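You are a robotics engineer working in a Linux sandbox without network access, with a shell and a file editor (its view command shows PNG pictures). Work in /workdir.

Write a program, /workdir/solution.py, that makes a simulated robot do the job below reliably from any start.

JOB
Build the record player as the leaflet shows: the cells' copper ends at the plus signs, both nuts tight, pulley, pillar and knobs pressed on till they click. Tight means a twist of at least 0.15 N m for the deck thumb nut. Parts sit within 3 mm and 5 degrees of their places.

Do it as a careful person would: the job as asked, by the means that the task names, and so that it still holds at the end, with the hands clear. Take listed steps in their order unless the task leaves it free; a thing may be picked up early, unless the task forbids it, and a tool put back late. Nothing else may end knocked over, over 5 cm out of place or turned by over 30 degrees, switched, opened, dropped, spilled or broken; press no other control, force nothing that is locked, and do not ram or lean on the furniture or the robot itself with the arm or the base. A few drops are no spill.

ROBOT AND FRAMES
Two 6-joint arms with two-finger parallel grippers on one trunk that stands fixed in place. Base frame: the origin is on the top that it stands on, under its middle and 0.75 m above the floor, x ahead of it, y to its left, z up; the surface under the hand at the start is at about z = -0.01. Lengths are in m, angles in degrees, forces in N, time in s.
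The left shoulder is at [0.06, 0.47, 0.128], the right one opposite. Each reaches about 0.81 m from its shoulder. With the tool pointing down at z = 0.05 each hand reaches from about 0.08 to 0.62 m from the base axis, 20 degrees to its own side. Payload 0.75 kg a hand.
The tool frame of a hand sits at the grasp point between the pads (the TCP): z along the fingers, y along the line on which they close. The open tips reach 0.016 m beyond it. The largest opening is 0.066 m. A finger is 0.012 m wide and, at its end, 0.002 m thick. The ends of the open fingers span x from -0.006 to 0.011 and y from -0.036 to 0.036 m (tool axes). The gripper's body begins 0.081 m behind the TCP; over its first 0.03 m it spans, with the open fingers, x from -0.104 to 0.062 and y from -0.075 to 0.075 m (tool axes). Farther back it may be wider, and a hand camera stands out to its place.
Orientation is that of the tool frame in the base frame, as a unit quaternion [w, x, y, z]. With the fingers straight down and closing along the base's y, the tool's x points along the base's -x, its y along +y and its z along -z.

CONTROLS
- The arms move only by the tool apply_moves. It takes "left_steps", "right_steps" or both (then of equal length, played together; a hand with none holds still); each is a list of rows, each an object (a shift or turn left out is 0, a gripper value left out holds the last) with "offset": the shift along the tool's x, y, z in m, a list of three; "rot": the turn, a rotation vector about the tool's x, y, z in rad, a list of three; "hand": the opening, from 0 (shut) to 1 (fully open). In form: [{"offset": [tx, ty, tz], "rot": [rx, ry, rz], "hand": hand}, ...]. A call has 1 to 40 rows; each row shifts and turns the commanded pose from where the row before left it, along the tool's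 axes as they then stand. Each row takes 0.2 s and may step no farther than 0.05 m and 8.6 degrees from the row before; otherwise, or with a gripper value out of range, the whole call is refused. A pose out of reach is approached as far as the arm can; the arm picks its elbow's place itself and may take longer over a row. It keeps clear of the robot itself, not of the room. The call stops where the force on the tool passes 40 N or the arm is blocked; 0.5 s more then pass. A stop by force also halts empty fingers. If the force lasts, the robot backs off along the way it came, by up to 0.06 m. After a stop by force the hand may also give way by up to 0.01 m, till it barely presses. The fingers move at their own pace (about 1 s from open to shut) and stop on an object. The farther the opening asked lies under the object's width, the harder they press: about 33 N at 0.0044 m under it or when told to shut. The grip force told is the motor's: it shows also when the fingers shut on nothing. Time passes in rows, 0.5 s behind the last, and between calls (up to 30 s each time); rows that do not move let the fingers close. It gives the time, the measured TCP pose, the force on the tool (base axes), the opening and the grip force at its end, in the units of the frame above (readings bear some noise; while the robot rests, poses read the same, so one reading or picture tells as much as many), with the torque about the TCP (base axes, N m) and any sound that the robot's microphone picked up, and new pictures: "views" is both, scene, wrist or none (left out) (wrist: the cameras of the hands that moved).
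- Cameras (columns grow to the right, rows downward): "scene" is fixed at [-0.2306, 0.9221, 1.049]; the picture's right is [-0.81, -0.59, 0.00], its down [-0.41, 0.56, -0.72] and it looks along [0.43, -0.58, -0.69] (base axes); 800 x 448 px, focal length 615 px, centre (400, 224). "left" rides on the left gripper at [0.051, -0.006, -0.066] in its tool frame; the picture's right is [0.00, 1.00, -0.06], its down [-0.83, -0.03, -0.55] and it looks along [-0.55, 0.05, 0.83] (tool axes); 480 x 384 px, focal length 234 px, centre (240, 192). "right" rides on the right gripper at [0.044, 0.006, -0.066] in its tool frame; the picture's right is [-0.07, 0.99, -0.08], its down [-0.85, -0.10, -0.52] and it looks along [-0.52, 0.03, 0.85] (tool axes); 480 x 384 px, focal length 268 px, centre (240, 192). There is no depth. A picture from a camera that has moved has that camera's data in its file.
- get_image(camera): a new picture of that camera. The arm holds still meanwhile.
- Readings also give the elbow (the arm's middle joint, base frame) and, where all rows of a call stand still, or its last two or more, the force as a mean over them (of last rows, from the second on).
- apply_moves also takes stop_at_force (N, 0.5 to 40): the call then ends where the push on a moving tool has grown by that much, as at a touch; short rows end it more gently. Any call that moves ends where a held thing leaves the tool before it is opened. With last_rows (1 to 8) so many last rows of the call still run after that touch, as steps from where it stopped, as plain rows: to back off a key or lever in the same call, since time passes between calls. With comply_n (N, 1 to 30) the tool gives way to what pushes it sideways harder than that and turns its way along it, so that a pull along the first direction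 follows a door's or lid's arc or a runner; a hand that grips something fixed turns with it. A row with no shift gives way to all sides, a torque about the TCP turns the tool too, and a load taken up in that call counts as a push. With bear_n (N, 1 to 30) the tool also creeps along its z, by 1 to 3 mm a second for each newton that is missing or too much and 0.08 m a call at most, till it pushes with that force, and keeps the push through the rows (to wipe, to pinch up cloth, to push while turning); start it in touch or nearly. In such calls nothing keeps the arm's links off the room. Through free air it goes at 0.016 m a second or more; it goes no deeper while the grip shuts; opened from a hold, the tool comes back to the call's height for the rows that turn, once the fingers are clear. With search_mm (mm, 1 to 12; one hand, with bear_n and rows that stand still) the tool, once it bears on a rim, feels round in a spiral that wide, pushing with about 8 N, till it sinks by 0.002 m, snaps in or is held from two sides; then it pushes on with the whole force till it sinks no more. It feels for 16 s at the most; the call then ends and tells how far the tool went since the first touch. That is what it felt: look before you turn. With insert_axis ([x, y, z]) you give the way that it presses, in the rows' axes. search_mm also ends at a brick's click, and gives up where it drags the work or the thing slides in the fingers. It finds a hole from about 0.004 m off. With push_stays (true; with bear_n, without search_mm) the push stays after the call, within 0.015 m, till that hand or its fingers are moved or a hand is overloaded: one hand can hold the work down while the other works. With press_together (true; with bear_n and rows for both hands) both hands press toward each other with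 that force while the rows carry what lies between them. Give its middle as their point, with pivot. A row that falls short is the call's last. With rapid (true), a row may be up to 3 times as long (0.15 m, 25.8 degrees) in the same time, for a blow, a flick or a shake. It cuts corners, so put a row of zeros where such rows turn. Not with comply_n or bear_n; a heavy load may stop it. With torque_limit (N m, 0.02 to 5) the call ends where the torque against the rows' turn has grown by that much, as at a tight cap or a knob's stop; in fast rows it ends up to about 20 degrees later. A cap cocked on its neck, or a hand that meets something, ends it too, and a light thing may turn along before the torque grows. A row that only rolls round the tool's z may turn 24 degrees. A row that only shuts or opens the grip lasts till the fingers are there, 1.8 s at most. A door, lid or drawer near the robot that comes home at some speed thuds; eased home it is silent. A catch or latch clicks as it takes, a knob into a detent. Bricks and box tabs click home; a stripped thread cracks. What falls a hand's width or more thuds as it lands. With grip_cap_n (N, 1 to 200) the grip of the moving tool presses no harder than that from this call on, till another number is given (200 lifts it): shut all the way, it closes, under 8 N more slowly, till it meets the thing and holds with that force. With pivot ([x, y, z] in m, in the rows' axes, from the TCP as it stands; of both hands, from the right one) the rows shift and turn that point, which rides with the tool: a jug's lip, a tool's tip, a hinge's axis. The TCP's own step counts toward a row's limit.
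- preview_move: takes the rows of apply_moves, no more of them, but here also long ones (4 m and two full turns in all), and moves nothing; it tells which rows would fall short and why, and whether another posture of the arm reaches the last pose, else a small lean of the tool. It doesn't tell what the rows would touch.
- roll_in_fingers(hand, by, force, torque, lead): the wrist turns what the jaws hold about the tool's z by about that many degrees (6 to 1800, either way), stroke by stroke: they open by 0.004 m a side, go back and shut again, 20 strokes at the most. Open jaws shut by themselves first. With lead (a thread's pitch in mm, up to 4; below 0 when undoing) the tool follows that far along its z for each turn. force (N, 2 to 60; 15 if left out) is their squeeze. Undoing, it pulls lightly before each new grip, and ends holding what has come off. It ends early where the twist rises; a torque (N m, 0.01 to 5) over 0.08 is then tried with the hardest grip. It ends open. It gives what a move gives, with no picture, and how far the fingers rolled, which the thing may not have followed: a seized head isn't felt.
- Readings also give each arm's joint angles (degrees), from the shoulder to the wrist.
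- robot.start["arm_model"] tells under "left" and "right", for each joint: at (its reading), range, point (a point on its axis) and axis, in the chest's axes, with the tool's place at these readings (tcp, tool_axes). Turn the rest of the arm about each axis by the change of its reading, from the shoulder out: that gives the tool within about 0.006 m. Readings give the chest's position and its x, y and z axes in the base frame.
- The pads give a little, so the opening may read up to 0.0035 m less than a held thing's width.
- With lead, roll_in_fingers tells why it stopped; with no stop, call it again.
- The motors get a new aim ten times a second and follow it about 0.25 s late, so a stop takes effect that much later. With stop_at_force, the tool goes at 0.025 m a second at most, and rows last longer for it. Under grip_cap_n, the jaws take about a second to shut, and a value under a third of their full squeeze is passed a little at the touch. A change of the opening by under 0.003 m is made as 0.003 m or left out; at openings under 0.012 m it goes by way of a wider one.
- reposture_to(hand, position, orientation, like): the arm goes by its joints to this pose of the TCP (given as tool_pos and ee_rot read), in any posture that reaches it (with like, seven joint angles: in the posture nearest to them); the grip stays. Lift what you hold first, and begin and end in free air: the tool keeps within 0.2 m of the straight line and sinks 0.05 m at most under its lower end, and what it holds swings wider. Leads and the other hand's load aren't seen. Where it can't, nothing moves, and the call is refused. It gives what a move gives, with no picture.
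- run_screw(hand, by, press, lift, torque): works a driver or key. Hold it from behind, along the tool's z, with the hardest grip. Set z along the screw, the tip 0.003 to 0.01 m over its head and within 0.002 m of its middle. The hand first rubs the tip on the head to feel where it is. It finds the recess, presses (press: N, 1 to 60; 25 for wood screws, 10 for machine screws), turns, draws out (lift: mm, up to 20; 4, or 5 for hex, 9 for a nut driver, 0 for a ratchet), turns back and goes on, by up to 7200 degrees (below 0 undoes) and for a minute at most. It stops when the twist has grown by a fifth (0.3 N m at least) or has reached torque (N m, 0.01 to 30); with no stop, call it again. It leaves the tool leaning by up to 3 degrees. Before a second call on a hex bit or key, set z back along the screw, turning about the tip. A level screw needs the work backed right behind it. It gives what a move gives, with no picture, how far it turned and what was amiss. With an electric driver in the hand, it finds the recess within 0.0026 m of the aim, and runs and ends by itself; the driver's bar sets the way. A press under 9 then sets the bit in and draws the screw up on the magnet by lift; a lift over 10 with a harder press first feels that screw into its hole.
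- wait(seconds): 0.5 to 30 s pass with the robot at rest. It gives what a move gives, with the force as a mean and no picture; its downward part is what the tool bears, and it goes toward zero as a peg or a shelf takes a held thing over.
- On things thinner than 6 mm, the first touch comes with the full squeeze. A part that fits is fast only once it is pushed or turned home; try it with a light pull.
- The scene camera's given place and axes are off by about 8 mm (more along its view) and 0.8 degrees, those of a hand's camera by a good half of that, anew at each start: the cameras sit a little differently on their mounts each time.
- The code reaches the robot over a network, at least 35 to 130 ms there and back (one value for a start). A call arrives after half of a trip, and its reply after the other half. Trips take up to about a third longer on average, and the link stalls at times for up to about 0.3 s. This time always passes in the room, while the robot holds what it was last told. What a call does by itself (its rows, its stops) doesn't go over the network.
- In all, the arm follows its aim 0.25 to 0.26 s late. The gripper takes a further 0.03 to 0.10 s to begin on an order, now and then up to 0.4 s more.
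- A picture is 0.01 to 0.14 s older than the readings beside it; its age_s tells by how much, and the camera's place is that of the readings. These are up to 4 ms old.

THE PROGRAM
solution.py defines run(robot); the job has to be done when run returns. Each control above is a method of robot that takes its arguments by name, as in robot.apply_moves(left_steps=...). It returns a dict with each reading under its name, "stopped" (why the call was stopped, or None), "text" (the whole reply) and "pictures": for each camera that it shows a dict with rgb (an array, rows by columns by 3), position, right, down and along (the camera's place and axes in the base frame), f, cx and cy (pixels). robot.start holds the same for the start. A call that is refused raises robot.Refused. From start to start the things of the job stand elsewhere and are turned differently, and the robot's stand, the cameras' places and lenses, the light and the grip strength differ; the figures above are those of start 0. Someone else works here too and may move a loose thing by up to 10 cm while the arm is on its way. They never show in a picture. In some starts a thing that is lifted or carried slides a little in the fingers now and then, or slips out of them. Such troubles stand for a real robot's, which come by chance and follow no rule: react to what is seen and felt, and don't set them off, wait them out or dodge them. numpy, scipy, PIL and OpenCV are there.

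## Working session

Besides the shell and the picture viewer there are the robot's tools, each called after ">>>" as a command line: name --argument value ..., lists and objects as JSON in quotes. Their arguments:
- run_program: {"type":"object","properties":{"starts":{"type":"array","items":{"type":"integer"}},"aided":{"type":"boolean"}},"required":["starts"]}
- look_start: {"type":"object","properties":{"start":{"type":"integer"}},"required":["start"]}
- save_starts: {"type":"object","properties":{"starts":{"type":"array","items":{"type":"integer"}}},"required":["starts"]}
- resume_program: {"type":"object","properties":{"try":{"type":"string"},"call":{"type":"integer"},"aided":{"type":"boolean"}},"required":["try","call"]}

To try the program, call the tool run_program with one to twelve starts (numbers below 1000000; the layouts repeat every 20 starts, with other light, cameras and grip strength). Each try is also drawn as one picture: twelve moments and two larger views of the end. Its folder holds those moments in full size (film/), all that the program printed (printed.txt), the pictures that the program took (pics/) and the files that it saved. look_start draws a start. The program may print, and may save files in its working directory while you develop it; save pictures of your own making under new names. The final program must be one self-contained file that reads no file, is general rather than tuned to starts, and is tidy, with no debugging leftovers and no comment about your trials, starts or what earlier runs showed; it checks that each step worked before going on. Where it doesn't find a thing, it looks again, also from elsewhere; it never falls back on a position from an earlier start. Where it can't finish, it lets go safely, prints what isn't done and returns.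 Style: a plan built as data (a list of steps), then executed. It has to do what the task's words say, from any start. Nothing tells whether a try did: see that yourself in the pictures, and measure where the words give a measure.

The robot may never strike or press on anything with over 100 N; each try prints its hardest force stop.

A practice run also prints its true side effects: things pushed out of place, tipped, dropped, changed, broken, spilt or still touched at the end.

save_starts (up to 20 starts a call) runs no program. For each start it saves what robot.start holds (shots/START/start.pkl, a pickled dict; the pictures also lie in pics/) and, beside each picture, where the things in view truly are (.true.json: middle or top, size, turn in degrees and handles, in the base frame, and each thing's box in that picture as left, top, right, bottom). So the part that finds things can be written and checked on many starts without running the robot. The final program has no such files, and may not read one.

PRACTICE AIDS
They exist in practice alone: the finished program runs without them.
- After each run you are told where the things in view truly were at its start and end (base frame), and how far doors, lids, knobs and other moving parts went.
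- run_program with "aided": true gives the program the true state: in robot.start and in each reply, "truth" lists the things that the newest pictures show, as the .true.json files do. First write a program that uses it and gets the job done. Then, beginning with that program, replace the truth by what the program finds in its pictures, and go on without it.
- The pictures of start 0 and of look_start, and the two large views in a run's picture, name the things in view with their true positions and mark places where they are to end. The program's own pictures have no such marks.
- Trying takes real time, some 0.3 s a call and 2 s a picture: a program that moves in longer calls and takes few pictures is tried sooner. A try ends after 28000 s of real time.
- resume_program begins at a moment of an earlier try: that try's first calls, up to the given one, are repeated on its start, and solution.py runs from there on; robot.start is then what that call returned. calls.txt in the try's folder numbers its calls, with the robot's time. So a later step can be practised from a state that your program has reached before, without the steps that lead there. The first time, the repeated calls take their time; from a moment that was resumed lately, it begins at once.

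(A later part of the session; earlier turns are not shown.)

```bash
cd /workdir && cat src/58_scene.py src/60_plan.py
```

```text
# ---------------------------------------------------------------------------
# The scene: what is known of the workplace
# ---------------------------------------------------------------------------

CROSS = np.c_[SQUARE, np.zeros(4)]
LEAST_SCORE = 0.27
OUTLINES = {CASE: (137, 97, RIM), DECK: (140, 100, 0), BOARD: (*BOARD_HALF, 0)}     # half sizes and height


def find_plate(kind, views, heights, scales):
    """The case, deck or board by its outline, and its scale; where its height is in doubt it may also lie tilted."""
    *half, top = OUTLINES[kind]
    tilt, widest = (0.15, (30, 20, 14, 10, 6)) if len(heights) > 1 else (0.01, (10, 6))
    outlines = [outline for height in heights for outline in rectangles(views, height, half, scales, 2)]
    found = []
    for (outline, scale), yaw in itertools.product(outlines, (0, np.pi)):
        where = outline @ pose(-top * scale * MM * EZ, turn(yaw * EZ))
        near = nearest_views(views, apply(where, kind.build(Shape(scale)).skin[:, :3]), 12)
        for reaches in (widest, (5, 3), (3, 2)):
            fit = fit_shape(kind.build(Shape(scale)), near, where, trusting(where, 0.01, (tilt, tilt, 0.05)), reaches,
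                            slack=0.5 * MM)
            where, scale = fit.pose, scale * (1 + np.clip(fit.stretch, -0.03, 0.03) * (len(scales) > 1))
        found.append((fit.support, where, scale))
    support, where, scale = max(found, key=lambda option: option[0])
    if support < 0.33:
        raise Trouble(f"the {kind.name} was not found")
    return Thing(kind, kind.build(Shape(scale)), where), scale


def find_leaflet(points, case):
    """The leaflet's easel as a box behind the plane that holds most of the points above the case's height."""
    points = points[(points[:, 2] > case.pose[2, 3] + 0.07) & (norm(points - case.middle) < 0.5)]
    if len(points) < 50:
        raise Trouble("the leaflet was not found")
    a, b, c = points[np.random.default_rng(0).integers(len(points), size=(3, 400))]
    normals = unit(np.cross(b - a, c - a))
    on_plane = (abs(points @ normals.T - dot(normals, a)) < 4 * MM) & (norm(normals) > 0.5)
    points = points[on_plane[:, on_plane.sum(0).argmax()]]
    normal = np.linalg.svd(points - points.mean(0), full_matrices=False)[2][2]
    normal *= np.sign(normal @ (case.middle - points[0]))
    across = unit(np.cross(EZ, normal))
    where = pose(points.mean(0), np.transpose([across, np.cross(normal, across), normal]))
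    low, high = np.percentile(apply(inverse(where), points)[:, 0] / MM, (1, 99)) + (-40, 40)
    return Thing(None, Shape().solid(((low + high) / 2, 50, -100), ((high - low) / 2, 300, 100)), where)


def robot_body(arms):
    shape = Shape().solid((0, 0, 50), (52, 52, 60), is_round=True).solid((-15, 0, 400), (40, 40, 400), is_round=True)
    for x, y, _ in (arm.chain.shoulder / MM for arm in arms):
        shape.solid((x - 45, y, -10), (155, 109, 10)).solid((x - 125, y, 0), (60, 55, 60))
        shape.solid((x, y, 0), (105, 105, 11), is_round=True).solid((x, y, 120), (68, 68, 120), is_round=True)
    return Thing(None, shape, np.eye(4))


class Scene:
    """Built from a survey of the workplace, which also calibrates the arms."""

    def __init__(self, arms, views):
        calibration = Calibration(arms, views)
        calibration.on_features()
        self.case, scale = find_plate(CASE, views, (0.05,), (0.92, 0.96, 1.0, 1.04))
        foot = self.case.pose[2, 3]
        self.deck = find_plate(DECK, views, (foot + 12 * MM,), (scale,))[0]
        self.board = find_plate(BOARD, views, (foot,), (scale,))[0]
        plates = self.case, self.deck, self.board
        for reach in (5, 3, 2, 2):
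            scale *= 1 + calibration.on_things(plates, reach)
            for plate in plates:
                plate.shape = plate.kind.build(Shape(scale))
        self.unit = scale * MM
        self.shapes = {kind: kind.build(Shape(scale, max(2.0, kind.mark[3] / 20))) for kind in KINDS}
        self.table = self.board.pose[2, 3] - BOARD_THICKNESS * self.unit
        self.fixtures = [self.board, find_leaflet(calibration.points(), self.case), robot_body(arms)]
        self.parts, self.built = [self.case, self.deck], [self.case]
        points = (GRID + self.ground(GRID)[..., None] * EZ)[::3, ::3].reshape(-1, 3)
        self.palette = Palette(views, points[abs(points[:, 2] - self.board.pose[2, 3]) < MM], points)
        self.outlooks = {view.arm: view.seen_from(view.tool) for view in views}
        self.clutter = abs(level_edges(views, self.ground(GRID)))

    @property
    def plate(self):
        """What shows best where the player stands."""
        return self.deck if self.deck in self.built else self.case

    def move(self, thing, where):
        """Give a thing a new pose; all that is built goes with its plate."""
        change = where @ np.linalg.inv(thing.pose)
        for part in self.built if thing is self.plate else [thing]:
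            part.pose = change @ part.pose

    def ground(self, points):
        """The height of what lies under these points."""
        height = np.full(np.shape(points)[:-1], self.table)
        for thing, half, top in ((self.board, BOARD_HALF, 0), (self.case, (132, 92), FLOOR), (self.deck, (140, 100), 0)):
            inside = (abs(apply(inverse(thing.pose), points)[..., :2]) < np.multiply(half, self.unit)).all(-1)
            height = np.where(inside, np.maximum(height, thing.pose[2, 3] + top * self.unit), height)
        return height

    def floors(self, place, others):
        """The heights at which a part may rest at this place: on the ground, or on one of the large things."""
        floors = self.ground(place + CROSS * 8 * MM)
        below = place - np.outer(np.arange(0, 50, 2), MM * EZ)
        raised = any(other.kind in (CASE, DECK, PLATTER) and other.distance(below).min() < 0 for other in others)
        return np.r_[floors, floors.max() + raised * np.array([5, 10, 15]) * self.unit]

    def all_but(self, part):
        return [other for other in self.parts if other is not part]

    def around(self, point, *apart_from):
        """The things that may hide something at this point."""
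        return [part for part in self.parts if part not in apart_from and part.distance(point[None])[0] < 0.05]

    def candidates(self, kind, views, allowed, count):
        """Scored poses at which the views may show a part of this kind."""
        found = []
        views[0].arm.keep_link()
        for place in likely_places(kind, self.unit / MM, views, self.palette, self.ground(GRID), allowed, count):
            others = self.around(place)
            clear = [view for view in views if not any(other.hides([place], view.pose[:3, 3])[0] for other in others)]
            near = nearest_views(clear, place + CROSS * kind.mark[3] * MM, 5)
            if near:
                floors = self.floors(place, others)
                found.append(recognise(kind, self.shapes[kind], near, self.palette, place, floors, others))
        return found

    def discover(self, wanted, views, near=(0, 0, 0), within=np.inf):
        """Add to the parts those of the wanted kinds that the views show; returns them."""
        points = GRID + (self.ground(GRID)[..., None] + 10 * MM) * EZ
        allowed = norm((GRID - near)[..., :2]) < within
        for thing in self.fixtures + self.parts:
            allowed &= thing.kind is PLATTER or thing.distance(points) > 0
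        options = [(score, Thing(kind, self.shapes[kind], where)) for kind in dict.fromkeys(wanted) for score, where in
                   self.candidates(kind, views, allowed, 3 + 2 * sum(other.paint == kind.paint for other in wanted))]
        wanted, found = list(wanted), []
        for score, thing in sorted(options, key=lambda option: -option[0]):
            skin = apply(thing.pose, thing.shape.skin[:, :3])
            apart = all(np.mean(part.distance(skin) < -1.5 * MM) < 0.08 and part.distance(thing.middle[None])[0] > 0
                        for part in self.parts if {part.kind, thing.kind} != {PILLAR, STAND})
            if score > LEAST_SCORE and thing.kind in wanted and apart:
                wanted.remove(thing.kind)
                found.append(thing)
                self.parts.append(thing)
        return found

    def measure(self, part, views, expected=()):
        """Refine the pose of a part from close views; tells whether it is still there."""
        others = self.around(part.middle, part)
        if part.kind in OUTLINES:
            spin = np.radians([0.02, 0.02, 2] if part in self.built else 1.5)
            starts = [part.pose, *expected] + [shifted(part.pose, shift) for shift in 10 * MM * CROSS]
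            fit = max((fit_shape(part.shape, views, where, trusting(where, 3 * MM, spin), (12, 8, 5, 3, 2), others,
                                 0.5 * MM) for where in starts), key=lambda fit: fit.support)
            score, where = 0.65 * fit.support, fit.pose
        else:
            mark = apply(part.pose, np.multiply(part.kind.mark[:3], self.unit))
            score, where = recognise(part.kind, part.shape, views, self.palette, mark, self.floors(mark, others),
                                     others, [part.pose, *expected])
            if part.kind is KNOB:
                where = bore_at_foot(part.shape, views, where)
        if score > LEAST_SCORE:
            self.move(part, where)
        return score > LEAST_SCORE

    def sight(self, thing, views):
        """Correct the pose of something built, as one hand sees it from close by; tells whether it shows."""
        arm, (height, tilt) = views[0].arm, (1.5, 0.02) if thing is self.plate else (0.2, 0.2)
        others = [other for other in self.around(arm.tool[:3, 3] - 0.03 * EZ) + self.built
                  if other not in (thing, arm.held)]
        if arm.held:
            others.append(Thing(None, arm.held.shape, views[0].tool @ arm.grip))
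        trust = trusting(thing.pose, np.multiply((1.5, 1.5, height), MM), np.radians([tilt, tilt, 0.3]))
        fit = fit_shape(thing.shape, views, thing.pose, trust, (7, 5, 3, 2), set(others), 0.3 * MM * (len(views) > 1))
        if fit.support > 0.25:
            self.move(thing, fit.pose)
        return fit.support > 0.25

    def find_again(self, part, views, near=(0, 0, 0), within=np.inf):
        """Give a part that has moved its new pose; tells whether the views show it."""
        known = self.parts
        self.parts = [other for other in known if other is not part]
        try:
            if part.kind in OUTLINES:
                tops = (RIM,) if part is self.case else (DECK_TOP,) if part in self.built else (12, 32, 55)
                heights = self.case.pose[2, 3] + np.multiply(tops, self.unit)
                found = find_plate(part.kind, views, heights, (self.unit / MM,))[:1]
            else:
                found = self.discover([part.kind], views, near, within)
        except Trouble:
            found = []
        self.parts = known
        if found:
            self.move(part, found[0].pose)
        return bool(found)

    def clearance(self, tools, spheres, things):
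        """The least gap between spheres that ride with each tool pose and the fixtures or these things."""
        centres = spheres[:, :3] @ np.swapaxes(tools[:, :3, :3], 1, 2) + tools[:, None, :3, 3]
        gap = centres[..., 2] - self.table
        for thing in self.fixtures + things:
            gap = np.minimum(gap, thing.distance(centres))
        return gap - spheres[:, 3]
# ---------------------------------------------------------------------------
# Planning grips, viewpoints and ways
# ---------------------------------------------------------------------------

PITCHES = np.radians(np.add.outer((-180, -90, 0, 90), (-37, -29, -21, -14, -8, -4, 0, 4, 8, 14, 21, 29, 37, 45))).ravel()
SPINS = np.radians(np.arange(0, 360, 10))
PLAY = 10 * MM          # how much wider than a part the fingers open
HOVER = 25 * MM
REGRIP_COST = 4.0


def hand_spheres(arm, opening):
    """Spheres that cover the hand with a margin: centre in the tool frame, and radius."""
    rows = [(0, 0, -125, 42), (0, 0, -165, 42), (0, 0, -200, 48), (45, 0, -100, 25), (-50, 0, -112, 28)]
    rows += [(x, y, -122, 33) for x in (-65, -86) for y in (-12, 12)]
    rows += [(x, y, -93, 20) for x in (-13, 18) for y in range(-64, 65, 16)]
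    rows += [(*apply(arm.mount, -8 * MM * EZ) / MM, 25)]
    for side, back in itertools.product((1, -1), (88, 74, 58, 44, 33, 24, 16, 10, 5, 0.6)):
        radius = min(0.9 + 0.307 * back, 20) / 2
        for x in np.linspace(-1.5 - 0.17 * back + radius, 8.8 + 0.28 * back - radius, 3):
            rows.append((x, side * (opening / 2 / MM + radius), FINGERTIP / MM - back, radius + 0.6 + 0.06 * back))
    return np.array(rows) * MM


def foot_gap(arm, joints, opening):
    """How far the fingers stay outside the zone round the arm's foot that the robot keeps them out of."""
    tools = arm.chain.tool(joints)
    fingers = np.array([(0, side * (opening / 2 + 4 * MM), -19 * MM) for side in (1, -1)])
    fingers = fingers @ np.swapaxes(tools[..., :3, :3], -1, -2) + tools[..., None, :3, 3]
    beside, above = norm((fingers - arm.chain.shoulder)[..., :2]) - 0.093, fingers[..., 2] - 0.088
    return np.hypot(np.maximum(beside, 0), np.maximum(above, 0)).min(-1) - 0.038


def strain(arm, tools, opening):
    """How awkward each tool pose is for the arm, or how like one that has just failed; infinite out of reach."""
    joints = arm.joints_for(tools)
    gap = foot_gap(arm, joints, opening) / MM
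    elbow, twist, bend, roll = np.moveaxis(np.degrees(joints), -1, 0)[2:]
    excess = ((56 - elbow) / 12, (42 - elbow) / 4, (elbow - 140) / 15, abs(twist) / 70, (40 - bend) / 15,
              (abs(roll) - 90) / 90, (18 + 2 * arm.refusals - gap) / 4)
    cost = sum(np.maximum(term, 0) ** 2 for term in excess)
    cost += sum(1.5 * np.exp(-(norm(joints - failed) / (30 * DEG)) ** 2) for failed in arm.setbacks)
    span, body = ((tools[..., :3, 3] - back * tools[..., :3, 2] - arm.chain.shoulder)[..., :2]
                  for back in (WRIST_TO_TCP, 0.095))
    to_trunk = -arm.chain.shoulder[:2]
    past_trunk = norm(span * np.clip(span @ to_trunk / dot(span, span), 0, 1)[..., None] - to_trunk) > 0.09
    past_shoulder = abs(norm(body) - 0.128 * np.exp(1j * np.maximum(144 - abs(roll), 0) * DEG)) > 0.082
    return np.where(arm.reaches(tools) & past_trunk & past_shoulder & (gap > -8), cost, np.inf)


def grips_on(part):
    """Tool poses in the part's frame, by hold, pitch about the closing line and spin about the hold's axis."""
    grips = np.zeros((len(part.kind.holds), len(PITCHES), len(SPINS), 4, 4)) + np.eye(4)
    slant = abs(wrap(4 * PITCHES)) / 4
    for tools, hold in zip(grips, part.kind.holds):
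        tools[..., :3, :3] = swing(EZ, hold.axis) @ leaning(SPINS, PITCHES[:, None])
        bites = (hold.bite * part.shape.unit - PAD_HALF * np.sin(slant)) / np.cos(slant)
        tools[..., :3, 3] = (np.multiply(hold.middle, part.shape.unit) - PAD_MIDDLE * tools[..., :3, 0]
                             - (FINGERTIP - bites)[:, None, None] * tools[..., :3, 2])
    return grips


def tool_costs(scene, arm, tools, opening, things, leave, easy_lean=25 * DEG):
    """The cost of each tool pose among these things; the arm must also reach it shifted by `leave`."""
    lean, roll = angle(tools[..., :3, 2], -EZ), np.arcsin(np.clip(tools[..., 2, 1], -1, 1))
    costs = (strain(arm, tools, opening) + strain(arm, tools + pose(leave) - np.eye(4), opening)) / 2
    costs += np.where(lean < 58 * DEG, (lean / easy_lean) ** 2 + (roll / (15 * DEG)) ** 2, np.inf)
    possible, spheres = np.isfinite(costs), hand_spheres(arm, opening)
    gaps = scene.clearance(tools[possible], spheres, things)
    tight = np.maximum(1 - gaps / (0.6 * MM + 0.5 * spheres[:, 3]), 0).max(1)
    costs[possible] += np.where((gaps > -1.2 * MM - 0.2 * spheres[:, 3]).all(1), 3 * tight ** 3, np.inf)
    return costs


def grip_costs(scene, arm, part, where, leave=0.02 * EZ, easy_lean=25 * DEG):
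    """The cost of each grip on the part at this pose."""
    things = scene.all_but(part) + [Thing(part.kind, part.shape, where)]
    tools = where @ grips_on(part)
    costs = np.full(tools.shape[:3], np.inf)
    for rank, hold in enumerate(part.kind.holds):
        spins = hold.one_way * abs(np.cos(SPINS)) < (0.1 if hold.spare else 0.8)
        costs[rank][:, spins] = (
            tool_costs(scene, arm, tools[rank][:, spins], hold.width * scene.unit + PLAY, things, leave, easy_lean)
            + 30 * hold.one_way * np.cos(SPINS[spins]) ** 2 + 3 * rank + 5 * hold.spare)
    return costs


def cheapest(costs, complaint):
    if not np.isfinite(np.min(costs)):
        raise Trouble(complaint)
    return np.unravel_index(np.argmin(costs), np.shape(costs))


def cheapest_grip(arms, part, costs):
    """The arm, the hold and the grip that cost least."""
    index = cheapest(costs, f"no hand can take the {part.kind.name} as needed")
    return arms[index[0]], part.kind.holds[index[1]], grips_on(part)[index[1:]]


def free_places(scene, part, count=3):
    """Bare, level places between the arms where the part may be set down."""
    radius = norm(part.shape.edges[:, :3] - part.shape.middle).max()
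    ground = scene.ground(GRID)
    points, size = GRID + ground[..., None] * EZ, 2 * int((0.8 * radius + 6 * MM) / GRID_STEP) + 1
    room = np.min([thing.distance(points + 0.03 * EZ) for thing in scene.fixtures + scene.parts if thing is not part], 0)
    uneven = ndimage.maximum_filter(ground, size) - ndimage.minimum_filter(ground, size)
    cost = (norm(GRID - (0.26, 0, 0)) / 0.15 + 4 * ndimage.maximum_filter(scene.clutter, size) + uneven / (2 * MM)
            + ndimage.maximum_filter(np.maximum(0.029 - room, 0), size + 4) / (4 * MM))
    inside_case = abs(ground - scene.case.pose[2, 3] - FLOOR * scene.unit) < 1e-6
    return [points[cell] for cell in peaks(np.exp(-cost) * ~inside_case, 0.06, count)]


def resting_poses(scene, part):
    """Poses in which the part may wait for a new grip."""
    poses = []
    for place, tilt in itertools.product(free_places(scene, part), part.kind.rests):
        for yaw in SPINS[:1] if part.kind.is_round and not tilt else SPINS[::4]:
            rotation = about(2, yaw) @ about(1, tilt * DEG)
            poses.append(resting(part.shape, rotation, place - rotation @ part.shape.middle * (1, 1, 0)))
    return poses


def is_askew(part, where):
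    """Whether a part at this pose is too slanted to go straight to its seat."""
    return part.kind not in (CELL, DECK, PLATTER) and abs(wrap(4 * angle(where[:3, 2], EZ))) / 4 > 7 * DEG


def route(scene, arms, part, seat_costs):
    """The next leg of the part's cheapest way to its seat: arm, hold, grip and the pose to rest at (None for the seat).

    `seat_costs` holds the cost of each grip at the seat, for each arm.
    """
    def any_spin(costs):
        all_round = np.array([part.kind.is_round and not hold.one_way for hold in part.kind.holds])
        return np.where(all_round[:, None, None], costs.min(-1, keepdims=True), costs)

    here = np.array([grip_costs(scene, arm, part, part.pose) for arm in arms])
    options = [(here + any_spin(seat_costs) + 20 * is_askew(part, part.pose), None)]
    if part.kind.rests and options[0][0].min() > REGRIP_COST + 1:
        poses = resting_poses(scene, part)
        regrips = REGRIP_COST * np.array([1 + is_askew(part, where) for where in poses])
        there = any_spin(np.array([[grip_costs(scene, arm, part, where) for arm in arms] for where in poses]))
        flat = there.reshape(len(poses), -1)
        onward = (flat + any_spin(seat_costs).ravel()).min(1) + regrips
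        onward = np.minimum(onward, [((flat + costs).min(1) + onward).min() for costs in flat] + regrips)
        options += [(here + costs + rest, where) for costs, rest, where in zip(there, onward, poses)]
    costs, where = min(options, key=lambda option: option[0].min())
    return *cheapest_grip(arms, part, costs), where


def viewpoints(scene, arm, points, standoff, count):
    """Tool poses whose camera sees the points from different sides."""
    point = points.mean(0)
    rotations = leaning(SPINS[::2], np.radians([-30, -15, 0, 15, 30, 45])[:, None]).reshape(-1, 3, 3)
    tools = np.array([pose(point - rotation @ (PAD_MIDDLE, 0, standoff), rotation) for rotation in rotations])
    eyes = (tools @ arm.mount)[:, :3, 3]
    cost = strain(arm, tools, FULL_OPENING) + (angle(tools[:, :3, 2], -EZ) / (40 * DEG)) ** 2
    cost[scene.clearance(tools, hand_spheres(arm, FULL_OPENING), scene.parts).min(1) < 8 * MM] = np.inf
    cost += [5 * scene.case.hides([point], eye)[0] for eye in eyes]
    cost -= [8 * scene.outlooks[arm].shows(apply(inverse(tool), points)).mean() for tool in tools]
    chosen, joints = [], arm.joints
    while len(chosen) < count and np.isfinite(cost).any():
        best = np.argmin(cost + 0.25 * abs(arm.joints_for(tools) - joints)[:, 5])
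        chosen.append((cost[best], tools[best]))
        cost = cost + 4 * np.exp(-(angle(eyes - point, eyes[best] - point) / (28 * DEG)) ** 2)
        joints = arm.joints_for(tools[best])
    return chosen


def nearest_reach(arm, tool, reach=LONGEST_REACH):
    """Joint angles for the tool pose, drawn in toward the shoulder as far as the reach needs."""
    wrist = apply(tool, -WRIST_TO_TCP * EZ) - arm.chain.shoulder
    excess = norm(wrist[:2]) - np.sqrt(max(reach ** 2 - wrist[2] ** 2, 0.2 ** 2))
    return np.clip(arm.joints_for(shifted(tool, -max(excess, 0) * unit(wrist * (1, 1, 0)))), JOINT_LOW, JOINT_HIGH)


def climb(arm, joints, height, reach):
    """Stations from these joint angles up to a height, away from the arm's foot, and there drawn in to a reach."""
    tool = arm.tool_at(joints)
    rise, outward = max(height - tool[2, 3], 0), unit((tool[:3, 3] - arm.chain.shoulder) * (1, 1, 0))
    crowded = max(0.025 - foot_gap(arm, joints, FULL_OPENING), 0)
    tools = [shifted(tool, step * EZ + np.clip(step - 0.015, 0, crowded) * outward)
             for step in np.linspace(0, rise, 2 + int(rise / 0.015))]
    return [nearest_reach(arm, tool) for tool in tools] + [nearest_reach(arm, tools[-1], reach)]


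def way_to(scene, arm, goal):
    """Stations that take the hand and its load up, across and down to these joint angles."""
    spheres = hand_spheres(arm, FULL_OPENING)
    if arm.held:
        points = apply(arm.grip, arm.held.shape.edges[::4, :3])
        spheres = np.vstack([spheres, np.c_[points, np.zeros(len(points))]])
    lowest, options = min(arm.tool[2, 3], arm.tool_at(goal)[2, 3]), []
    for rise, reach in itertools.product((0, 0.025, 0.05, 0.075, 0.1, 0.13, 0.17), (LONGEST_REACH, 0.52, 0.44)):
        up, down = climb(arm, arm.joints, lowest + rise, reach), climb(arm, goal, lowest + rise, reach)[::-1]
        across = up[-2:] + down[:2]
        path = np.vstack([np.linspace(a, b, n) for a, b, n in zip(across, across[1:], (6, 40, 6))])
        gap = min(scene.clearance(arm.tool_at(path), spheres, scene.all_but(arm.held)).min(),
                  foot_gap(arm, path, FULL_OPENING).min())
        options.append((gap - 0.02 * rise, up + down))
        if gap > 18 * MM:
            break
    gap, stations = max(options, key=lambda option: option[0])
    if gap < -4 * MM:
        raise Trouble(f"the {arm.name} hand has no free way")
    return stations
```

```bash
cd /workdir && cat dev/log.py dev/harness.py full.py dev/build.sh
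```

```text
import sys
CTX=dict(ref=None,tag='',n=0,t=0,b=None,pic=-1)
def mm(v): return '['+' '.join('%.1f'%x for x in np.ravel(v)/MM)+']'
def nn(v): return '['+' '.join('%.1f'%x for x in np.ravel(v))+']'
class Tap:
    def __init__(s,r): s.r=r; s.start=r.start; s.Refused=r.Refused
    def __getattr__(s,k):
        def f(**a):
            CTX['n']+=1; rep=getattr(s.r,k)(**a); CTX['t']=rep.get('t',CTX['t'])
            if rep.get('truth'): CTX['truth']=rep['truth']
            if k!='get_image':
                odd=[l for l in rep['text'].splitlines() if not l.startswith(('left_','right_','left joints','right joints','chest','t:','truth','{','Moved','Done','moved'))and l.strip()]
                for l in odd:
                    key=''.join(c for c in l if not c.isdigit())
                    if 'heard' in l.lower() or 'click' in l or rep['stopped'] or key not in CTX: say('   TEXT',l.replace('; the commanded pose is now the measured one','')[:200]); CTX[key]=1
            return rep
        return f
def wrapm(cls,name,after=None,before=None):
    old=getattr(cls,name)
    def f(*a,**k):
        s=None
        try: s=before(*a,**k) if before else None
        except Exception as e: say('HOOK',name,repr(e))
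        r=old(*a,**k)
        try: after and after(s,r,*a,**k)
        except Exception as e: say('HOOK',name,repr(e))
        return r
    setattr(cls,name,f)
_fit=fit_shape
def fit_shape(*a,**k):
    CTX['fit']=r=_fit(*a,**k); CTX['best']=max(CTX.get('best',0),r.support); return r
_rec=recognise
def recognise(*a,**k):
    r=_rec(*a,**k); CTX['score']=r[0]; return r
def _pic(s,v,arm):
    b=CTX['b']; CTX['pic']+=1
    keep(CTX['tag'],v,joints=v.joints,held=arm.held and arm.held.kind.name,grip=arm.grip,truth=CTX.get('truth'),unit=b.scene and b.scene.unit,parts=b.scene and [(p.kind.name,p.pose) for p in b.scene.parts])
wrapm(Arm,'picture',_pic)
def _nudge(s,r,arm,aims,force=0):
    if CTX['ref'] is not None: say('      c',mm(arm.tool[:3,3]-CTX['ref'][:3,3]),('+' if np.ndim(aims)==1 else '')+'%.0f'%force,'%.0f'%arm.force[2])
wrapm(Arm,'nudge',_nudge)
def _b(self,arm,mouth,*a): CTX['ref']=mouth; CTX['pecks']=0
for _n in ('peck','run_up'): wrapm(Builder,_n,lambda s,r,*a:CTX.update(pecks=CTX.get('pecks',0)+1))
wrapm(Builder,'feel_in',lambda s,r,self,arm,mouth,*a:say('  IN' if r else '  NOT IN','pecks',CTX['pecks'],'at',mm(arm.tool[:3,3]-mouth[:3,3]),'lean %.0f'%(angle(mouth[:3,2],-EZ)/DEG)),_b)
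def _adv0(arm,*a):
    if CTX['ref'] is None: CTX['ref']=arm.tool
    return arm.tool,arm.clicks
def _adv1(s,r,arm,goal,limit=TOUCH,way=-EZ):
    if sys._getframe(2).f_code.co_name in ('press','tamp'): say('  bore',limit,'click' if arm.clicks>s[1] else '','went %.1f left %.1f F %.0f'%((arm.tool-s[0])[:3,3]@way/MM,r/MM,-arm.force@way))
wrapm(Arm,'lower',_adv1,_adv0)
wrapm(Handler,'travel',None,lambda *a,**k:CTX.update(ref=None))
wrapm(Scene,'measure',lambda s,r,self,part,*a:say('  measure',part.kind.name,'' if r else 'FAILED','%.2f'%(CTX['best'] if part.kind in OUTLINES else CTX['score']),'moved',mm(part.middle-s),'tilt %.0f'%(angle(part.pose[:3,2],EZ)/DEG),'pic',CTX['pic']),lambda self,part,*a:(CTX.update(best=0),part.middle)[1])
wrapm(Scene,'find_again',lambda s,r,self,part,*a:say('  find_again',part.kind.name,r,'moved',mm(part.middle-s),'pic',CTX['pic']),lambda self,part,*a:part.middle)
wrapm(Builder,'rise',lambda s,r,self,step,part:r is not None and (say('  rise %.1f'%(r/MM)),tell(self,part.kind.name)))
wrapm(Handler,'follow_up',lambda s,r,self,arm,part,*a:say('    follow',mm(part.middle-s),'%.2f'%CTX['fit'].support,'pic',CTX['pic']),lambda self,arm,part,*a:part.middle)
wrapm(Handler,'pick',lambda s,r,self,arm,part,hold,grip:say('  picked',arm.name,'lean %.0f'%(angle(arm.tool[:3,2],-EZ)/DEG),'off',mm((arm.grip@grip)[:3,3]),'w %.1f/%.1f %.0fN'%(arm.opening/MM,hold.width*self.scene.unit/MM,arm.squeeze)))
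wrapm(Handler,'put_down',None,lambda self,arm,where:say('  put down at',mm(where[:3,3]),'tilt %.0f'%(angle(where[:3,2],EZ)/DEG)))
wrapm(Handler,'check_grip',lambda s,r,self,arm,view:say('    grip moved',mm(apply(arm.grip,np.multiply(arm.hold.middle,self.scene.unit))-apply(s,np.multiply(arm.hold.middle,self.scene.unit))),nn(rotvec(arm.grip[:3,:3]@s[:3,:3].T)/DEG),'pic',CTX['pic']),lambda self,arm,view:arm.grip)
wrapm(Scene,'sight',lambda s,r,self,th,views:say('    sight',th.kind.name,'%.2f'%CTX['fit'].support,mm(apply(th.pose@inverse(s)-np.eye(4),views[0].tool[:3,3]))),lambda self,th,views:th.pose)
def _step(self,step):
    CTX['tag']=step.what; say('STEP',PLAN.index(step),step.what,'call',CTX['n'],'t',CTX['t'],'real %d'%(time.time()-CTX.setdefault('t0',time.time())))
    d=dump(self.scene,self.arms)
    if 'dumped' in CTX: del d['odds'],d['clutter']
    CTX['dumped']=1
    with open('states.pkl','ab') as f: pickle.dump(dict(d,step=PLAN.index(step),call=CTX['n']),f)
wrapm(Builder,'carry_out',None,_step)
_send2=Arm.send
def send(self,aims,*a,**k):
    try: _send2(self,aims,*a,**k)
    finally:
        if 'torque_limit' in k or CTX.get('tightening'): say('      n roll %.1f twist %.2f'%(self.joints[5]/DEG,self.twist),nn(self.force),'w%.1f %.0fN'%(self.opening/MM,self.squeeze),mm(apply(self.tool,BETWEEN_PADS)))
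Arm.send=send
wrapm(Builder,'tighten',lambda s,r,self,arm,nut,last,idle,*a:(say('  tighten %.2f idle %.2f'%(r,idle),'after %.0f deg'%((arm.joints[5]-s)/DEG),'x %.1f w %.1f'%((apply(inverse(arm.tool),nut.middle)[0]-PAD_MIDDLE)/MM,arm.opening/MM)),CTX.update(tightening=0)),lambda self,arm,*a:(CTX.update(tightening=1),arm.joints[5])[1])
wrapm(Handler,'__init__',None,lambda self,r:CTX.update(b=self))
def print(*a,file=None,_p=print):
    if file: _p(*a,file=file)
    else: say('>>',*a)
def which_start(robot):
    return next(n for n in range(20) if np.allclose(pickle.load(open(f'/workdir/shots/{n}/start.pkl','rb'))['left_tool_pos'],robot.start['left_tool_pos'],atol=3e-4))
def tell(b,name,arm=None):
    if arm: arm.picture()
    T=CTX.get('truth') or []; c=[t for t in T if 'case' in t['name']] or CTX.get('case'); CTX['case']=c
    for t in T:
        if t['name'].endswith({'knob':'cap','deck':'plate','idler':'wheel'}.get(name,name)) and c and norm(np.subtract(t['centre'],c[0]['centre']))<.16:
            M=inverse(pose(np.r_[c[0]['centre'][:2],c[0]['foot_top_z'][0]],turn(EZ*c[0]['yaw']*DEG)))
            say('  truth',name,nn(apply(M,t['centre'])/b.scene.unit),'tilt',t['tilt'],'yaw',t['yaw'],'case',c[0]['centre'][:2],c[0]['yaw'])
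import pickle, time
np.set_printoptions(precision=2,suppress=True,linewidth=200)
def say(*a):
    with open('out.txt','a') as f: print(*a,file=f)
def restore(arms,d):
    sc=Scene.__new__(Scene); s=d['unit']/MM; sc.unit=d['unit']; K={k.name:k for k in KINDS+(CASE,DECK)}
    sc.shapes={k:k.build(Shape(s,max(2.0,k.mark[3]/20))) for k in KINDS}
    sc.parts=[Thing(K[n],sc.shapes.get(K[n]) or K[n].build(Shape(s)),p) for n,p in d['parts']]; sc.case,sc.deck=sc.parts[:2]
    sc.board=Thing(BOARD,BOARD.build(Shape(s)),d['board']); sc.table=sc.board.pose[2,3]-12*sc.unit
    L=Shape(); L.solids=d['leaf'][0]; sc.fixtures=[sc.board,Thing(None,L,d['leaf'][1]),robot_body(arms)]
    sc.palette=Palette.__new__(Palette); sc.palette.odds=d['odds'].astype(np.float32); sc.palette.grey={}
    for a in arms: a.zero_error,a.stand_error,a.wrist_error,a.mount,sc.palette.grey[a]=d['arms'][a.name]
    sc.clutter=d.get('clutter'); sc.built=[sc.parts[i] for i in d.get('built',[0])]
    sc.outlooks={}
    for a in arms:
        o=a.opening; a.opening=FULL_OPENING; v=HandView(a,a.robot.start['pictures'][a.name]); a.opening=o; sc.outlooks[a]=v.seen_from(v.tool)
    return sc
_send=Arm.send
def send(self,aims,*a,**k):
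    q0,a0=self.joints,self.aim
    try: _send(self,aims,*a,**k)
    finally:
        with open('moves.pkl','ab') as f: pickle.dump((self.name,q0,a0,np.array(aims),self.joints,self.force,self.torque,self.opening,self.squeeze,k),f)
Arm.send=send
def keep(tag,view,**extra):
    with open('views.pkl','ab') as f: pickle.dump(dict(tag=tag,hand=view.arm.name,rgb=view.rgb,f=view.focal,pose=view.pose,tool=view.tool,free=view.free,opening=view.opening,**extra),f)
def dump(sc,arms):
    return dict(built=[sc.parts.index(p) for p in sc.built],arms={a.name:(a.zero_error,a.stand_error,a.wrist_error,a.mount,sc.palette.grey[a]) for a in arms},clutter=sc.clutter.astype(np.float32),unit=sc.unit,board=sc.board.pose,leaf=(sc.fixtures[1].shape.solids,sc.fixtures[1].pose),parts=[(p.kind.name,p.pose) for p in sc.parts],odds=sc.palette.odds.astype(np.float16))
_run=run
def run(robot):
    _run(Tap(robot)); say('END',CTX['n'],'t',CTX['t'],'cpu %d'%time.process_time())
cd /workdir; python3 - "$@" <<'PY'
import glob,sys
open('solution.py','w').write('\n\n\n'.join(open(f).read().strip('\n') for f in sorted(glob.glob('src/*.py'))+sys.argv[1:])+'\n')
PY
```

```bash
cd /workdir && cat src/55_find.py src/30_vision.py
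```

```text
# ---------------------------------------------------------------------------
# Finding things in pictures
# ---------------------------------------------------------------------------

GRID_STEP = 3 * MM
GRID = np.stack(np.meshgrid(np.arange(-0.06, 0.74, GRID_STEP), np.arange(-0.66, 0.66, GRID_STEP), [0.0],
                            indexing="ij"), -1)[:, :, 0]


def peaks(score, apart, count):
    """The grid places of the highest local maxima."""
    top = (score == ndimage.maximum_filter(score, 2 * int(apart / GRID_STEP) + 1)) & (score > 0)
    return [tuple(cell) for cell in np.argwhere(top)[np.argsort(-score[top])[:count]]]


def level_edges(views, height):
    """Edges on which the views agree at this height, as vectors of twice their direction."""
    total, count = 0.0, 0.5
    for view in views:
        pixels = view.project(GRID + np.multiply.outer(height, EZ))
        shown = cv2.erode(lookup(view.free, pixels), np.ones((3, 3))) * (norm(GRID - view.pose[:3, 3]) < 0.5)
        plan = sample(cv2.GaussianBlur(view.rgb, (0, 0), 1.2), pixels).astype(np.float32) @ OPPONENT.T
        doubled = ((cv2.Sobel(plan, -1, 0, 1) + 1j * cv2.Sobel(plan, -1, 1, 0)) ** 2).sum(-1)
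        total, count = total + shown * doubled / (abs(doubled) + 40 ** 2), count + shown
    return ndimage.gaussian_filter(total / count, 1.0)


def rectangles(views, height, half, scales, count):
    """Likely level rectangles of this size: the pose of their middle, and their scale."""
    spectrum = np.fft.fft2(level_edges(views, height))
    options = list(itertools.product(scales, np.arange(0, np.pi, 6 / max(half))))
    corners = np.array([complex(i * half[0], j * half[1]) for i, j in SQUARE]) * MM / GRID_STEP
    sides = np.roll(corners, -1) - corners
    border = corners + np.linspace(0, 1, 200)[:, None] * sides
    best, choice = np.zeros(spectrum.shape), np.zeros(spectrum.shape, int)
    for index, (scale, yaw) in enumerate(options):
        cells, template = np.rint(border * scale * np.exp(1j * yaw)), np.zeros_like(spectrum)
        np.add.at(template, (cells.real.astype(int), cells.imag.astype(int)),
                  np.broadcast_to(-(sides * np.exp(1j * yaw)) ** 2 / abs(sides), cells.shape))
        score = np.fft.ifft2(spectrum * np.fft.fft2(template).conj()).real
        best, choice = np.maximum(best, score), np.where(score > best, index, choice)
    return [(pose(GRID[cell] + height * EZ, turn(options[choice[cell]][1] * EZ)), options[choice[cell]][0])
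            for cell in peaks(best, 0.03, count)]


def circles(views, height, radius):
    """For each grid place, how well the views show a level circle round it."""
    reach = np.arange(-int(radius / GRID_STEP) - 2, int(radius / GRID_STEP) + 3)
    offset = reach[:, None] + 1j * reach
    band = np.exp(-(abs(offset) - radius / GRID_STEP) ** 2)
    return ndimage.correlate(level_edges(views, height), band * np.exp(2j * np.angle(offset)) / band.sum()).real


def nearest_views(views, points, count):
    """The views that show most of these points, and largest."""
    points = np.reshape(points, (-1, 3))
    worth = [np.mean(view.shows(points) / norm(points - view.pose[:3, 3])) for view in views]
    return [views[i] for i in np.argsort(worth)[::-1][:count] if worth[i] > 0]


class Palette:
    """Tells how surely a pixel shows a paint rather than the usual colours of the workplace."""

    LOW, STEP, SIZE = np.array([-1.1, -1.7, -2.2]), np.array([0.06, 0.06, 0.15]), (46, 46, 24)

    def __init__(self, views, board_points, table_points):
        def colours(view, points):
            return lookup(view.rgb, view.project(points[view.shows(points)]))

        self.grey = {arm: np.median(np.vstack([colours(view, board_points) for view in views if view.arm is arm]), 0)
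                     for arm in {view.arm for view in views}}
        seen = np.concatenate([self.bins(colours(view, table_points), view.arm) for view in views])
        usual = ndimage.gaussian_filter(np.bincount(seen, minlength=np.prod(self.SIZE)).reshape(self.SIZE) / len(seen), 0.7)
        centres = self.LOW + self.STEP * np.indices(self.SIZE).reshape(3, -1).T
        self.odds = np.array([np.exp(-0.5 * norm((centres - mean) / spread) ** 2) for mean, spread in PAINTS.values()])
        self.odds /= self.odds.sum(1, keepdims=True)
        self.odds = (self.odds / (self.odds + 2 * usual.ravel() + 2e-5)).astype(np.float32)

    def bins(self, rgb, arm):
        tint = np.log(rgb / self.grey[arm] + 0.06) @ np.array([[1, -1, 0], [0, -1, 1], [1 / 3] * 3]).T
        index = np.rint((tint - self.LOW) / self.STEP).astype(int)
        return np.ravel_multi_index(tuple(np.moveaxis(index, -1, 0)), self.SIZE, mode="clip").astype(np.uint16)

    @lru_cache(40)
    def binned(self, view):
        return self.bins(cv2.GaussianBlur(view.rgb, (0, 0), 0.7), view.arm)

    def sureness(self, view, pixels, paint):
        return self.odds[paint, lookup(self.binned(view), pixels)]


def likely_places(kind, scale, views, palette, ground, allowed, count):
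    """Grid places at which most views show this kind's colour or rim."""
    size, paint = kind.mark[3] * MM / GRID_STEP, list(PAINTS).index(kind.paint)
    points = GRID + (ground + min(kind.mark[3], 13) * MM)[..., None] * EZ
    total, weight = 0.0, 3.0
    for view in views:
        pixels = view.project(points)
        shown = lookup(view.free, pixels)
        sure = palette.sureness(view, pixels, paint) * shown
        worth = shown * np.maximum(1 / norm(points - view.pose[:3, 3]) ** 2 - 4, 0)
        total += worth * (cv2.GaussianBlur(sure, (0, 0), 0.55 * size) - cv2.GaussianBlur(sure, (0, 0), 1.4 * size))
        weight += worth
    score = total / weight
    if kind.rim:
        score += 0.4 * circles(views, ground + kind.rim[1] * scale * MM, kind.rim[0] * scale * MM)
    return [points[cell] for cell in peaks(score * allowed - 0.02, 1.2 * kind.mark[3] * MM, count)]


def likeness(shape, views, palette, where, shifts=np.zeros((1, 3)), others=()):
    """For each shift of the pose, how well the edges and how well the colours agree with the views (0 to 1)."""
    edges, edge_count, colours, colour_count = np.zeros(len(shifts)), 5.0, np.zeros(len(shifts)), 2.0
    middle = apply(where, shape.middle)
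    for view in views:
        moves = np.float32(view.project(middle + shifts) - view.project(middle))[:, None]
        _, points, normals, weight = visible_outline(view, shape, where, others)
        found = lookup(view.edge_field(), np.float32(view.project(apply(where, points))) + moves)
        edges, edge_count = edges + (found * (normals @ (1, -1j)) ** 2).real @ weight, edge_count + weight.sum()
        eye = apply(inverse(where), view.pose[:3, 3])
        facing = dot(unit(eye - shape.skin[:, :3]), shape.skin[:, 3:6])
        index = unhidden(view, shape, where, shape.skin[:, :3], (facing > 0.3) & (shape.skin[:, 6] != STEEL), others)
        pixels = np.float32(view.project(apply(where, shape.skin[index, :3]))) + moves
        colours += palette.sureness(view, pixels, shape.skin[index, 6].astype(int)) @ facing[index]
        colour_count += facing[index].sum()
    return edges / edge_count, colours / colour_count


def stances(kind):
    """The rotations to try for a loose part, and for each whether it lies flat."""
    for axis, tilt in [(1, tilt) for tilt in kind.tilts] + [(0, nod) for nod in kind.nods]:
        count = 1 + int(17 * abs(np.sin(tilt * DEG))) if kind.is_round else 7 + int(norm(kind.mark[:2]))
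        for rotation in about(2, np.arange(count) * 2 * np.pi / count) @ about(axis, tilt * DEG):
            yield rotation, tilt % 90 == 0


def resting(shape, rotation, place):
    """The pose at which a shape so turned has its origin over the place and its lowest point level with it."""
    return pose(place - (shape.edges[:, :3] @ rotation[2]).min() * EZ, rotation)


def recognise(kind, shape, views, palette, place, floors, others=(), expected=()):
    """The best score and pose of a part whose mark is near this place; a part seen before has expected poses."""
    span = int(np.clip(kind.mark[3] / 3, 4, 12))
    steps = np.arange(-span, span + 1) * 1.8 * MM
    guesses = {True: [], False: []}
    for rotation, flat in stances(kind):
        lifts = np.unique(floors) if flat else np.arange(min(floors), max(floors) + 2 * MM, 3 * MM)
        shifts = np.array(list(itertools.product(steps, steps, lifts - lifts[0])))
        where = resting(shape, rotation, np.r_[(place - rotation @ kind.mark[:3] * shape.unit)[:2], lifts[0]])
        edges, colours = likeness(shape, views[:4], palette, where, shifts, others)
        score = edges + 0.4 * colours
        guesses[flat].append((score.max(), shifted(where, shifts[score.argmax()])))
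    found = []
    for options, count, shift, spin, worth in ((guesses[True], 3, (3, 3, 1), (0.3, 0.3, 6), 1.0),
                                               (guesses[True] + guesses[False], 3, 3, 8, 0.85)):
        for where in [*expected, *(guess[1] for guess in sorted(options, key=lambda guess: -guess[0])[:count])]:
            trust = trusting(where, np.multiply(shift, MM), np.radians(spin))
            fit = fit_shape(shape, views, where, trust, (4, 3, 2.5, 2, 1.5), others, 0.6 * MM)
            found.append((worth * rating(kind, shape, views, palette, fit, others, bool(expected)), fit.pose))
    return max(found, key=lambda option: option[0])


def spill(kind, shape, view, palette, where):
    """How much of the part's colour shows just outside its outline."""
    hull = cv2.convexHull(view.project(apply(where, shape.edges[:, :3])).astype(np.float32))[:, 0]
    out = about(2, np.arange(24) * np.pi / 12)[:, :2, 0]
    margin = 1 + 1.2 * MM * view.focal / norm(where[:3, 3] - view.pose[:3, 3])
    return palette.sureness(view, hull[(hull @ out.T).argmax(0)] + margin * out, list(PAINTS).index(kind.paint)).mean()


def rating(kind, shape, views, palette, fit, others, seen_before):
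    colours = likeness(shape, views, palette, fit.pose, others=others)[1][0]
    beyond = np.mean([spill(kind, shape, view, palette, fit.pose) for view in views])
    least = 0.4 if kind is MOTOR else 0.45 * colours     # the motor's narrow band turns black in the shade
    colours = max(colours - (0.4 if kind.paint == "dark" else 1) * beyond, least * seen_before)
    shown = np.any([view.shows(apply(fit.pose, shape.edges[:, :3])) for view in views], 0).mean()
    return fit.support * shown * np.sqrt(colours)


def upside_down(shape, where):
    return where @ turned(np.eye(4), about(0, np.pi), shape.middle * EZ)


def bore_at_foot(shape, views, where):
    """The pose of a knob, turned over if its bore shows as a dark spot on the other end."""
    def brightness(view, centre, radius):
        points = centre + radius * about(2, SPINS[::3])[:, :, 0]
        return sample(view.rgb, view.project(apply(where, points))[None]).mean(-1) + 3

    evidence = 0.0
    for view, (centre, sign) in itertools.product(views, ((0 * EZ, 1), (2 * shape.middle * EZ, -1))):
        facing = sign * unit(apply(where, centre) - view.pose[:3, 3]) @ where[:3, 2]
        darker = np.median(brightness(view, centre, 6 * MM)) / np.percentile(brightness(view, centre, 1.3 * MM), 30)
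        evidence += sign * max(facing - 0.2, 0) * np.clip(4 * np.log(darker) - 1, -1, 2)
    return where if evidence >= 0 else upside_down(shape, where)


STEEL = list(PAINTS).index("steel")


@dataclass(eq=False)
class Thing:
    kind: Kind
    shape: Shape
    pose: np.ndarray

    @property
    def middle(self):
        return apply(self.pose, self.shape.middle)

    @property
    def corners(self):
        """Those of a box round the thing, with a small margin."""
        half = np.ptp(self.shape.edges[:, :3], axis=0) / 2 + 4 * MM
        return apply(self.pose, self.shape.middle + half * list(itertools.product((1, -1), repeat=3)))

    def distance(self, points):
        return self.shape.distance(apply(inverse(self.pose), points))

    def hides(self, points, eye):
        return self.shape.hides(apply(inverse(self.pose), points), apply(inverse(self.pose), eye))
# ---------------------------------------------------------------------------
# Pictures, and fitting shapes to their edges
# ---------------------------------------------------------------------------

OPPONENT = np.array([[1 / 3, 1 / 3, 1 / 3], [0.8, -0.8, 0], [0.35, 0.35, -0.7]], np.float32)


class View:
    """One picture with its camera's pose; `free` marks the pixels that the robot itself does not cover."""

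    def __init__(self, rgb, focal, centre, camera_pose):
        self.rgb = np.ascontiguousarray(rgb, np.uint8)
        self.focal, self.centre, self.pose = focal, np.array(centre) - 0.5, camera_pose
        self.free = np.ones(self.rgb.shape[:2], np.uint8)

    def seen_from(self, frame):
        """The same picture with its camera's pose given in another frame."""
        other = copy.copy(self)
        other.pose = inverse(frame) @ self.pose
        return other

    @lru_cache(12)
    def slopes(self):
        """Colour gradients along columns and rows, and the contrast that counts as a clear edge at each pixel."""
        colour = cv2.GaussianBlur(cv2.transform(self.rgb.astype(np.float32), OPPONENT), (0, 0), 0.7)
        clear = 1.2 + 0.02 * cv2.GaussianBlur(colour[..., 0], (0, 0), 2.0)
        return cv2.Scharr(colour, -1, 1, 0) / 32, cv2.Scharr(colour, -1, 0, 1) / 32, clear

    @lru_cache(6)
    def edge_field(self):
        """The edges, widened a little, as vectors of twice their normal's direction."""
        by_column, by_row, clear = self.slopes()
        doubled = ((by_column + 1j * by_row) ** 2).sum(-1)
        return ndimage.gaussian_filter(doubled / (abs(doubled) + 1.5 * clear ** 2), 0.7)

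    def project(self, points):
        local = (points - self.pose[:3, 3]) @ self.pose[:3, :3]
        return local[..., :2] / np.maximum(local[..., 2:], 1e-4) * self.focal + self.centre

    def rays(self, pixels):
        flat = (np.asarray(pixels) - self.centre) / self.focal
        return unit(np.concatenate([flat, np.ones_like(flat[..., :1])], -1)) @ self.pose[:3, :3].T

    def shows(self, points):
        return lookup(self.free, self.project(points)) > 0


def lookup(image, pixels):
    """The image's values at the nearest pixels; zero outside it."""
    column, row = np.moveaxis(np.rint(np.clip(pixels, -1, 9999)).astype(np.int32), -1, 0)
    height, width, *channels = image.shape
    values = image.reshape(-1, *channels).take(row * width + column, axis=0, mode="clip")
    values[(column < 0) | (column >= width) | (row < 0) | (row >= height)] = 0
    return values


def sample(image, pixels):
    return cv2.remap(image, pixels.astype(np.float32), None, cv2.INTER_CUBIC, borderMode=cv2.BORDER_REPLICATE)


def unhidden(view, shape, where, points, wanted, others):
    """The numbers of those wanted points of a placed shape that nothing hides from the view."""
    eye = apply(inverse(where), view.pose[:3, 3])
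    index = np.flatnonzero(wanted & view.shows(apply(where, points)))
    index = index[~shape.hides(points[index], eye)]
    for other in others:
        index = index[~other.hides(apply(where, points[index]), view.pose[:3, 3])]
    return index


def visible_outline(view, shape, where, others=(), reach=2.0):
    """The edge points of a placed shape that the view can show: index, point, image normal and weight."""
    eye = apply(inverse(where), view.pose[:3, 3])
    points, insets, tangents, weight = shape.outline(eye, (reach + 1.5) / view.focal)
    index = unhidden(view, shape, where, points, weight > 0, others)
    points = (points + insets)[index]
    step = view.project(apply(where, points + 1e-5 * tangents[index])) - view.project(apply(where, points))
    return index, points, unit(np.c_[step[:, 1], -step[:, 0]]), weight[index]


def find_edges(view, pixels, normals, reach):
    """Along each normal, the offset of the likeliest edge and how clear it is (0 to 1)."""
    offsets = np.arange(-int(2 * reach) - 1, int(2 * reach) + 2) / 2
    line = pixels[:, None] + offsets[:, None] * normals[:, None]
    side = np.c_[-normals[:, 1], normals[:, 0]][:, None]
    by_column, by_row, clear = view.slopes()
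    by_column, by_row = (sum(sample(g, line + k * side) for k in (-1.2, 0, 1.2)) / 3 for g in (by_column, by_row))
    nx, ny = normals[:, None, :1], normals[:, None, 1:]
    across, along = norm(by_column * nx + by_row * ny), norm(by_row * nx - by_column * ny)
    strength = np.maximum(across - along, 0) / sample(clear, line)
    before, here, after = across[:, :-2], across[:, 1:-1], across[:, 2:]
    strength = (strength * lookup(view.free, line))[:, 1:-1] * (here >= before) * (here > after)
    found = offsets[1:-1] + 0.25 * (before - after) / np.minimum(before - 2 * here + after, -1e-6)
    appeal = strength / (strength + 2.5) * np.exp(-(offsets[1:-1] / reach) ** 2)
    best = np.arange(len(pixels)), appeal.argmax(1)
    return np.clip(found[best], -reach - 1, reach + 1), strength[best] ** 2 / (strength[best] ** 2 + 0.5)


@dataclass
class Fit:
    pose: np.ndarray
    support: float = 0.0        # share of the expected outline that the pictures confirm
    stretch: float = 0.0        # by what share the shape looks larger than it is modelled


def fit_shape(shape, views, start, trust, reaches=(5, 3, 2, 1.5), others=(), slack=0.0, expected=None):
    """Refine a shape's pose on image edges.

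    `trust` is the information matrix of the expected pose, for twists in the shape's frame;
    `slack` is how far each camera may stand off its given place.
    """
    where = start
    expected = start if expected is None else expected
    for reach in reaches:
        terms = []
        for view in views:
            _, points, normals, weight = visible_outline(view, shape, where, others, reach)
            if len(points) < 4:
                continue
            offset, clear = find_edges(view, view.project(apply(where, points)), normals, reach)
            into = inverse(view.pose) @ where
            local = apply(into, points)
            pull = np.c_[normals, -dot(normals, local[:, :2]) / local[:, 2]] * view.focal / local[:, 2:]
            pull = pull @ into[:3, :3]
            play = normals * slack * view.focal / local[:, 2:]
            terms.append((np.c_[pull, np.cross(points, pull)], play, offset, clear, weight, dot(pull, points)))
        if not terms:
            return Fit(where)
        offset, clear, weight, growth = (np.concatenate([term[i] for term in terms]) for i in (2, 3, 4, 5))
        jacobian = np.c_[np.vstack([term[0] for term in terms]), block_diag(*(term[1] for term in terms))]
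        prior = block_diag(trust, np.eye(2 * len(terms)))
        drift = np.r_[to_twist(inverse(where) @ expected), np.zeros(2 * len(terms))]
        miss = offset
        for width in np.array([0.7, 0.45, 0.3, 0.3]) * reach:
            share = weight * clear / (1 + (miss / width) ** 2) ** 2 / (0.4 * reach) ** 2
            normal = jacobian.T @ (jacobian * share[:, None])
            step = np.linalg.solve(normal + prior, jacobian.T @ (share * offset) + prior @ drift)
            miss = offset - jacobian @ step
        where = where @ from_twist(step)
    support = np.sum(weight * clear * np.exp(-(miss / 0.9) ** 2)) / np.sum(weight)
    growth -= jacobian @ np.linalg.solve(normal + prior, jacobian.T @ (share * growth))
    return Fit(where, support, share * growth @ miss / (share * growth @ growth + 1))


def trusting(where, shift, spin):
    """Information matrix for a pose known to within these shifts and spins, given along the outer frame's axes."""
    into = where[:3, :3]
    return block_diag(*(into.T @ np.diag(np.ones(3) / np.square(spread)) @ into for spread in (shift, spin)))
```

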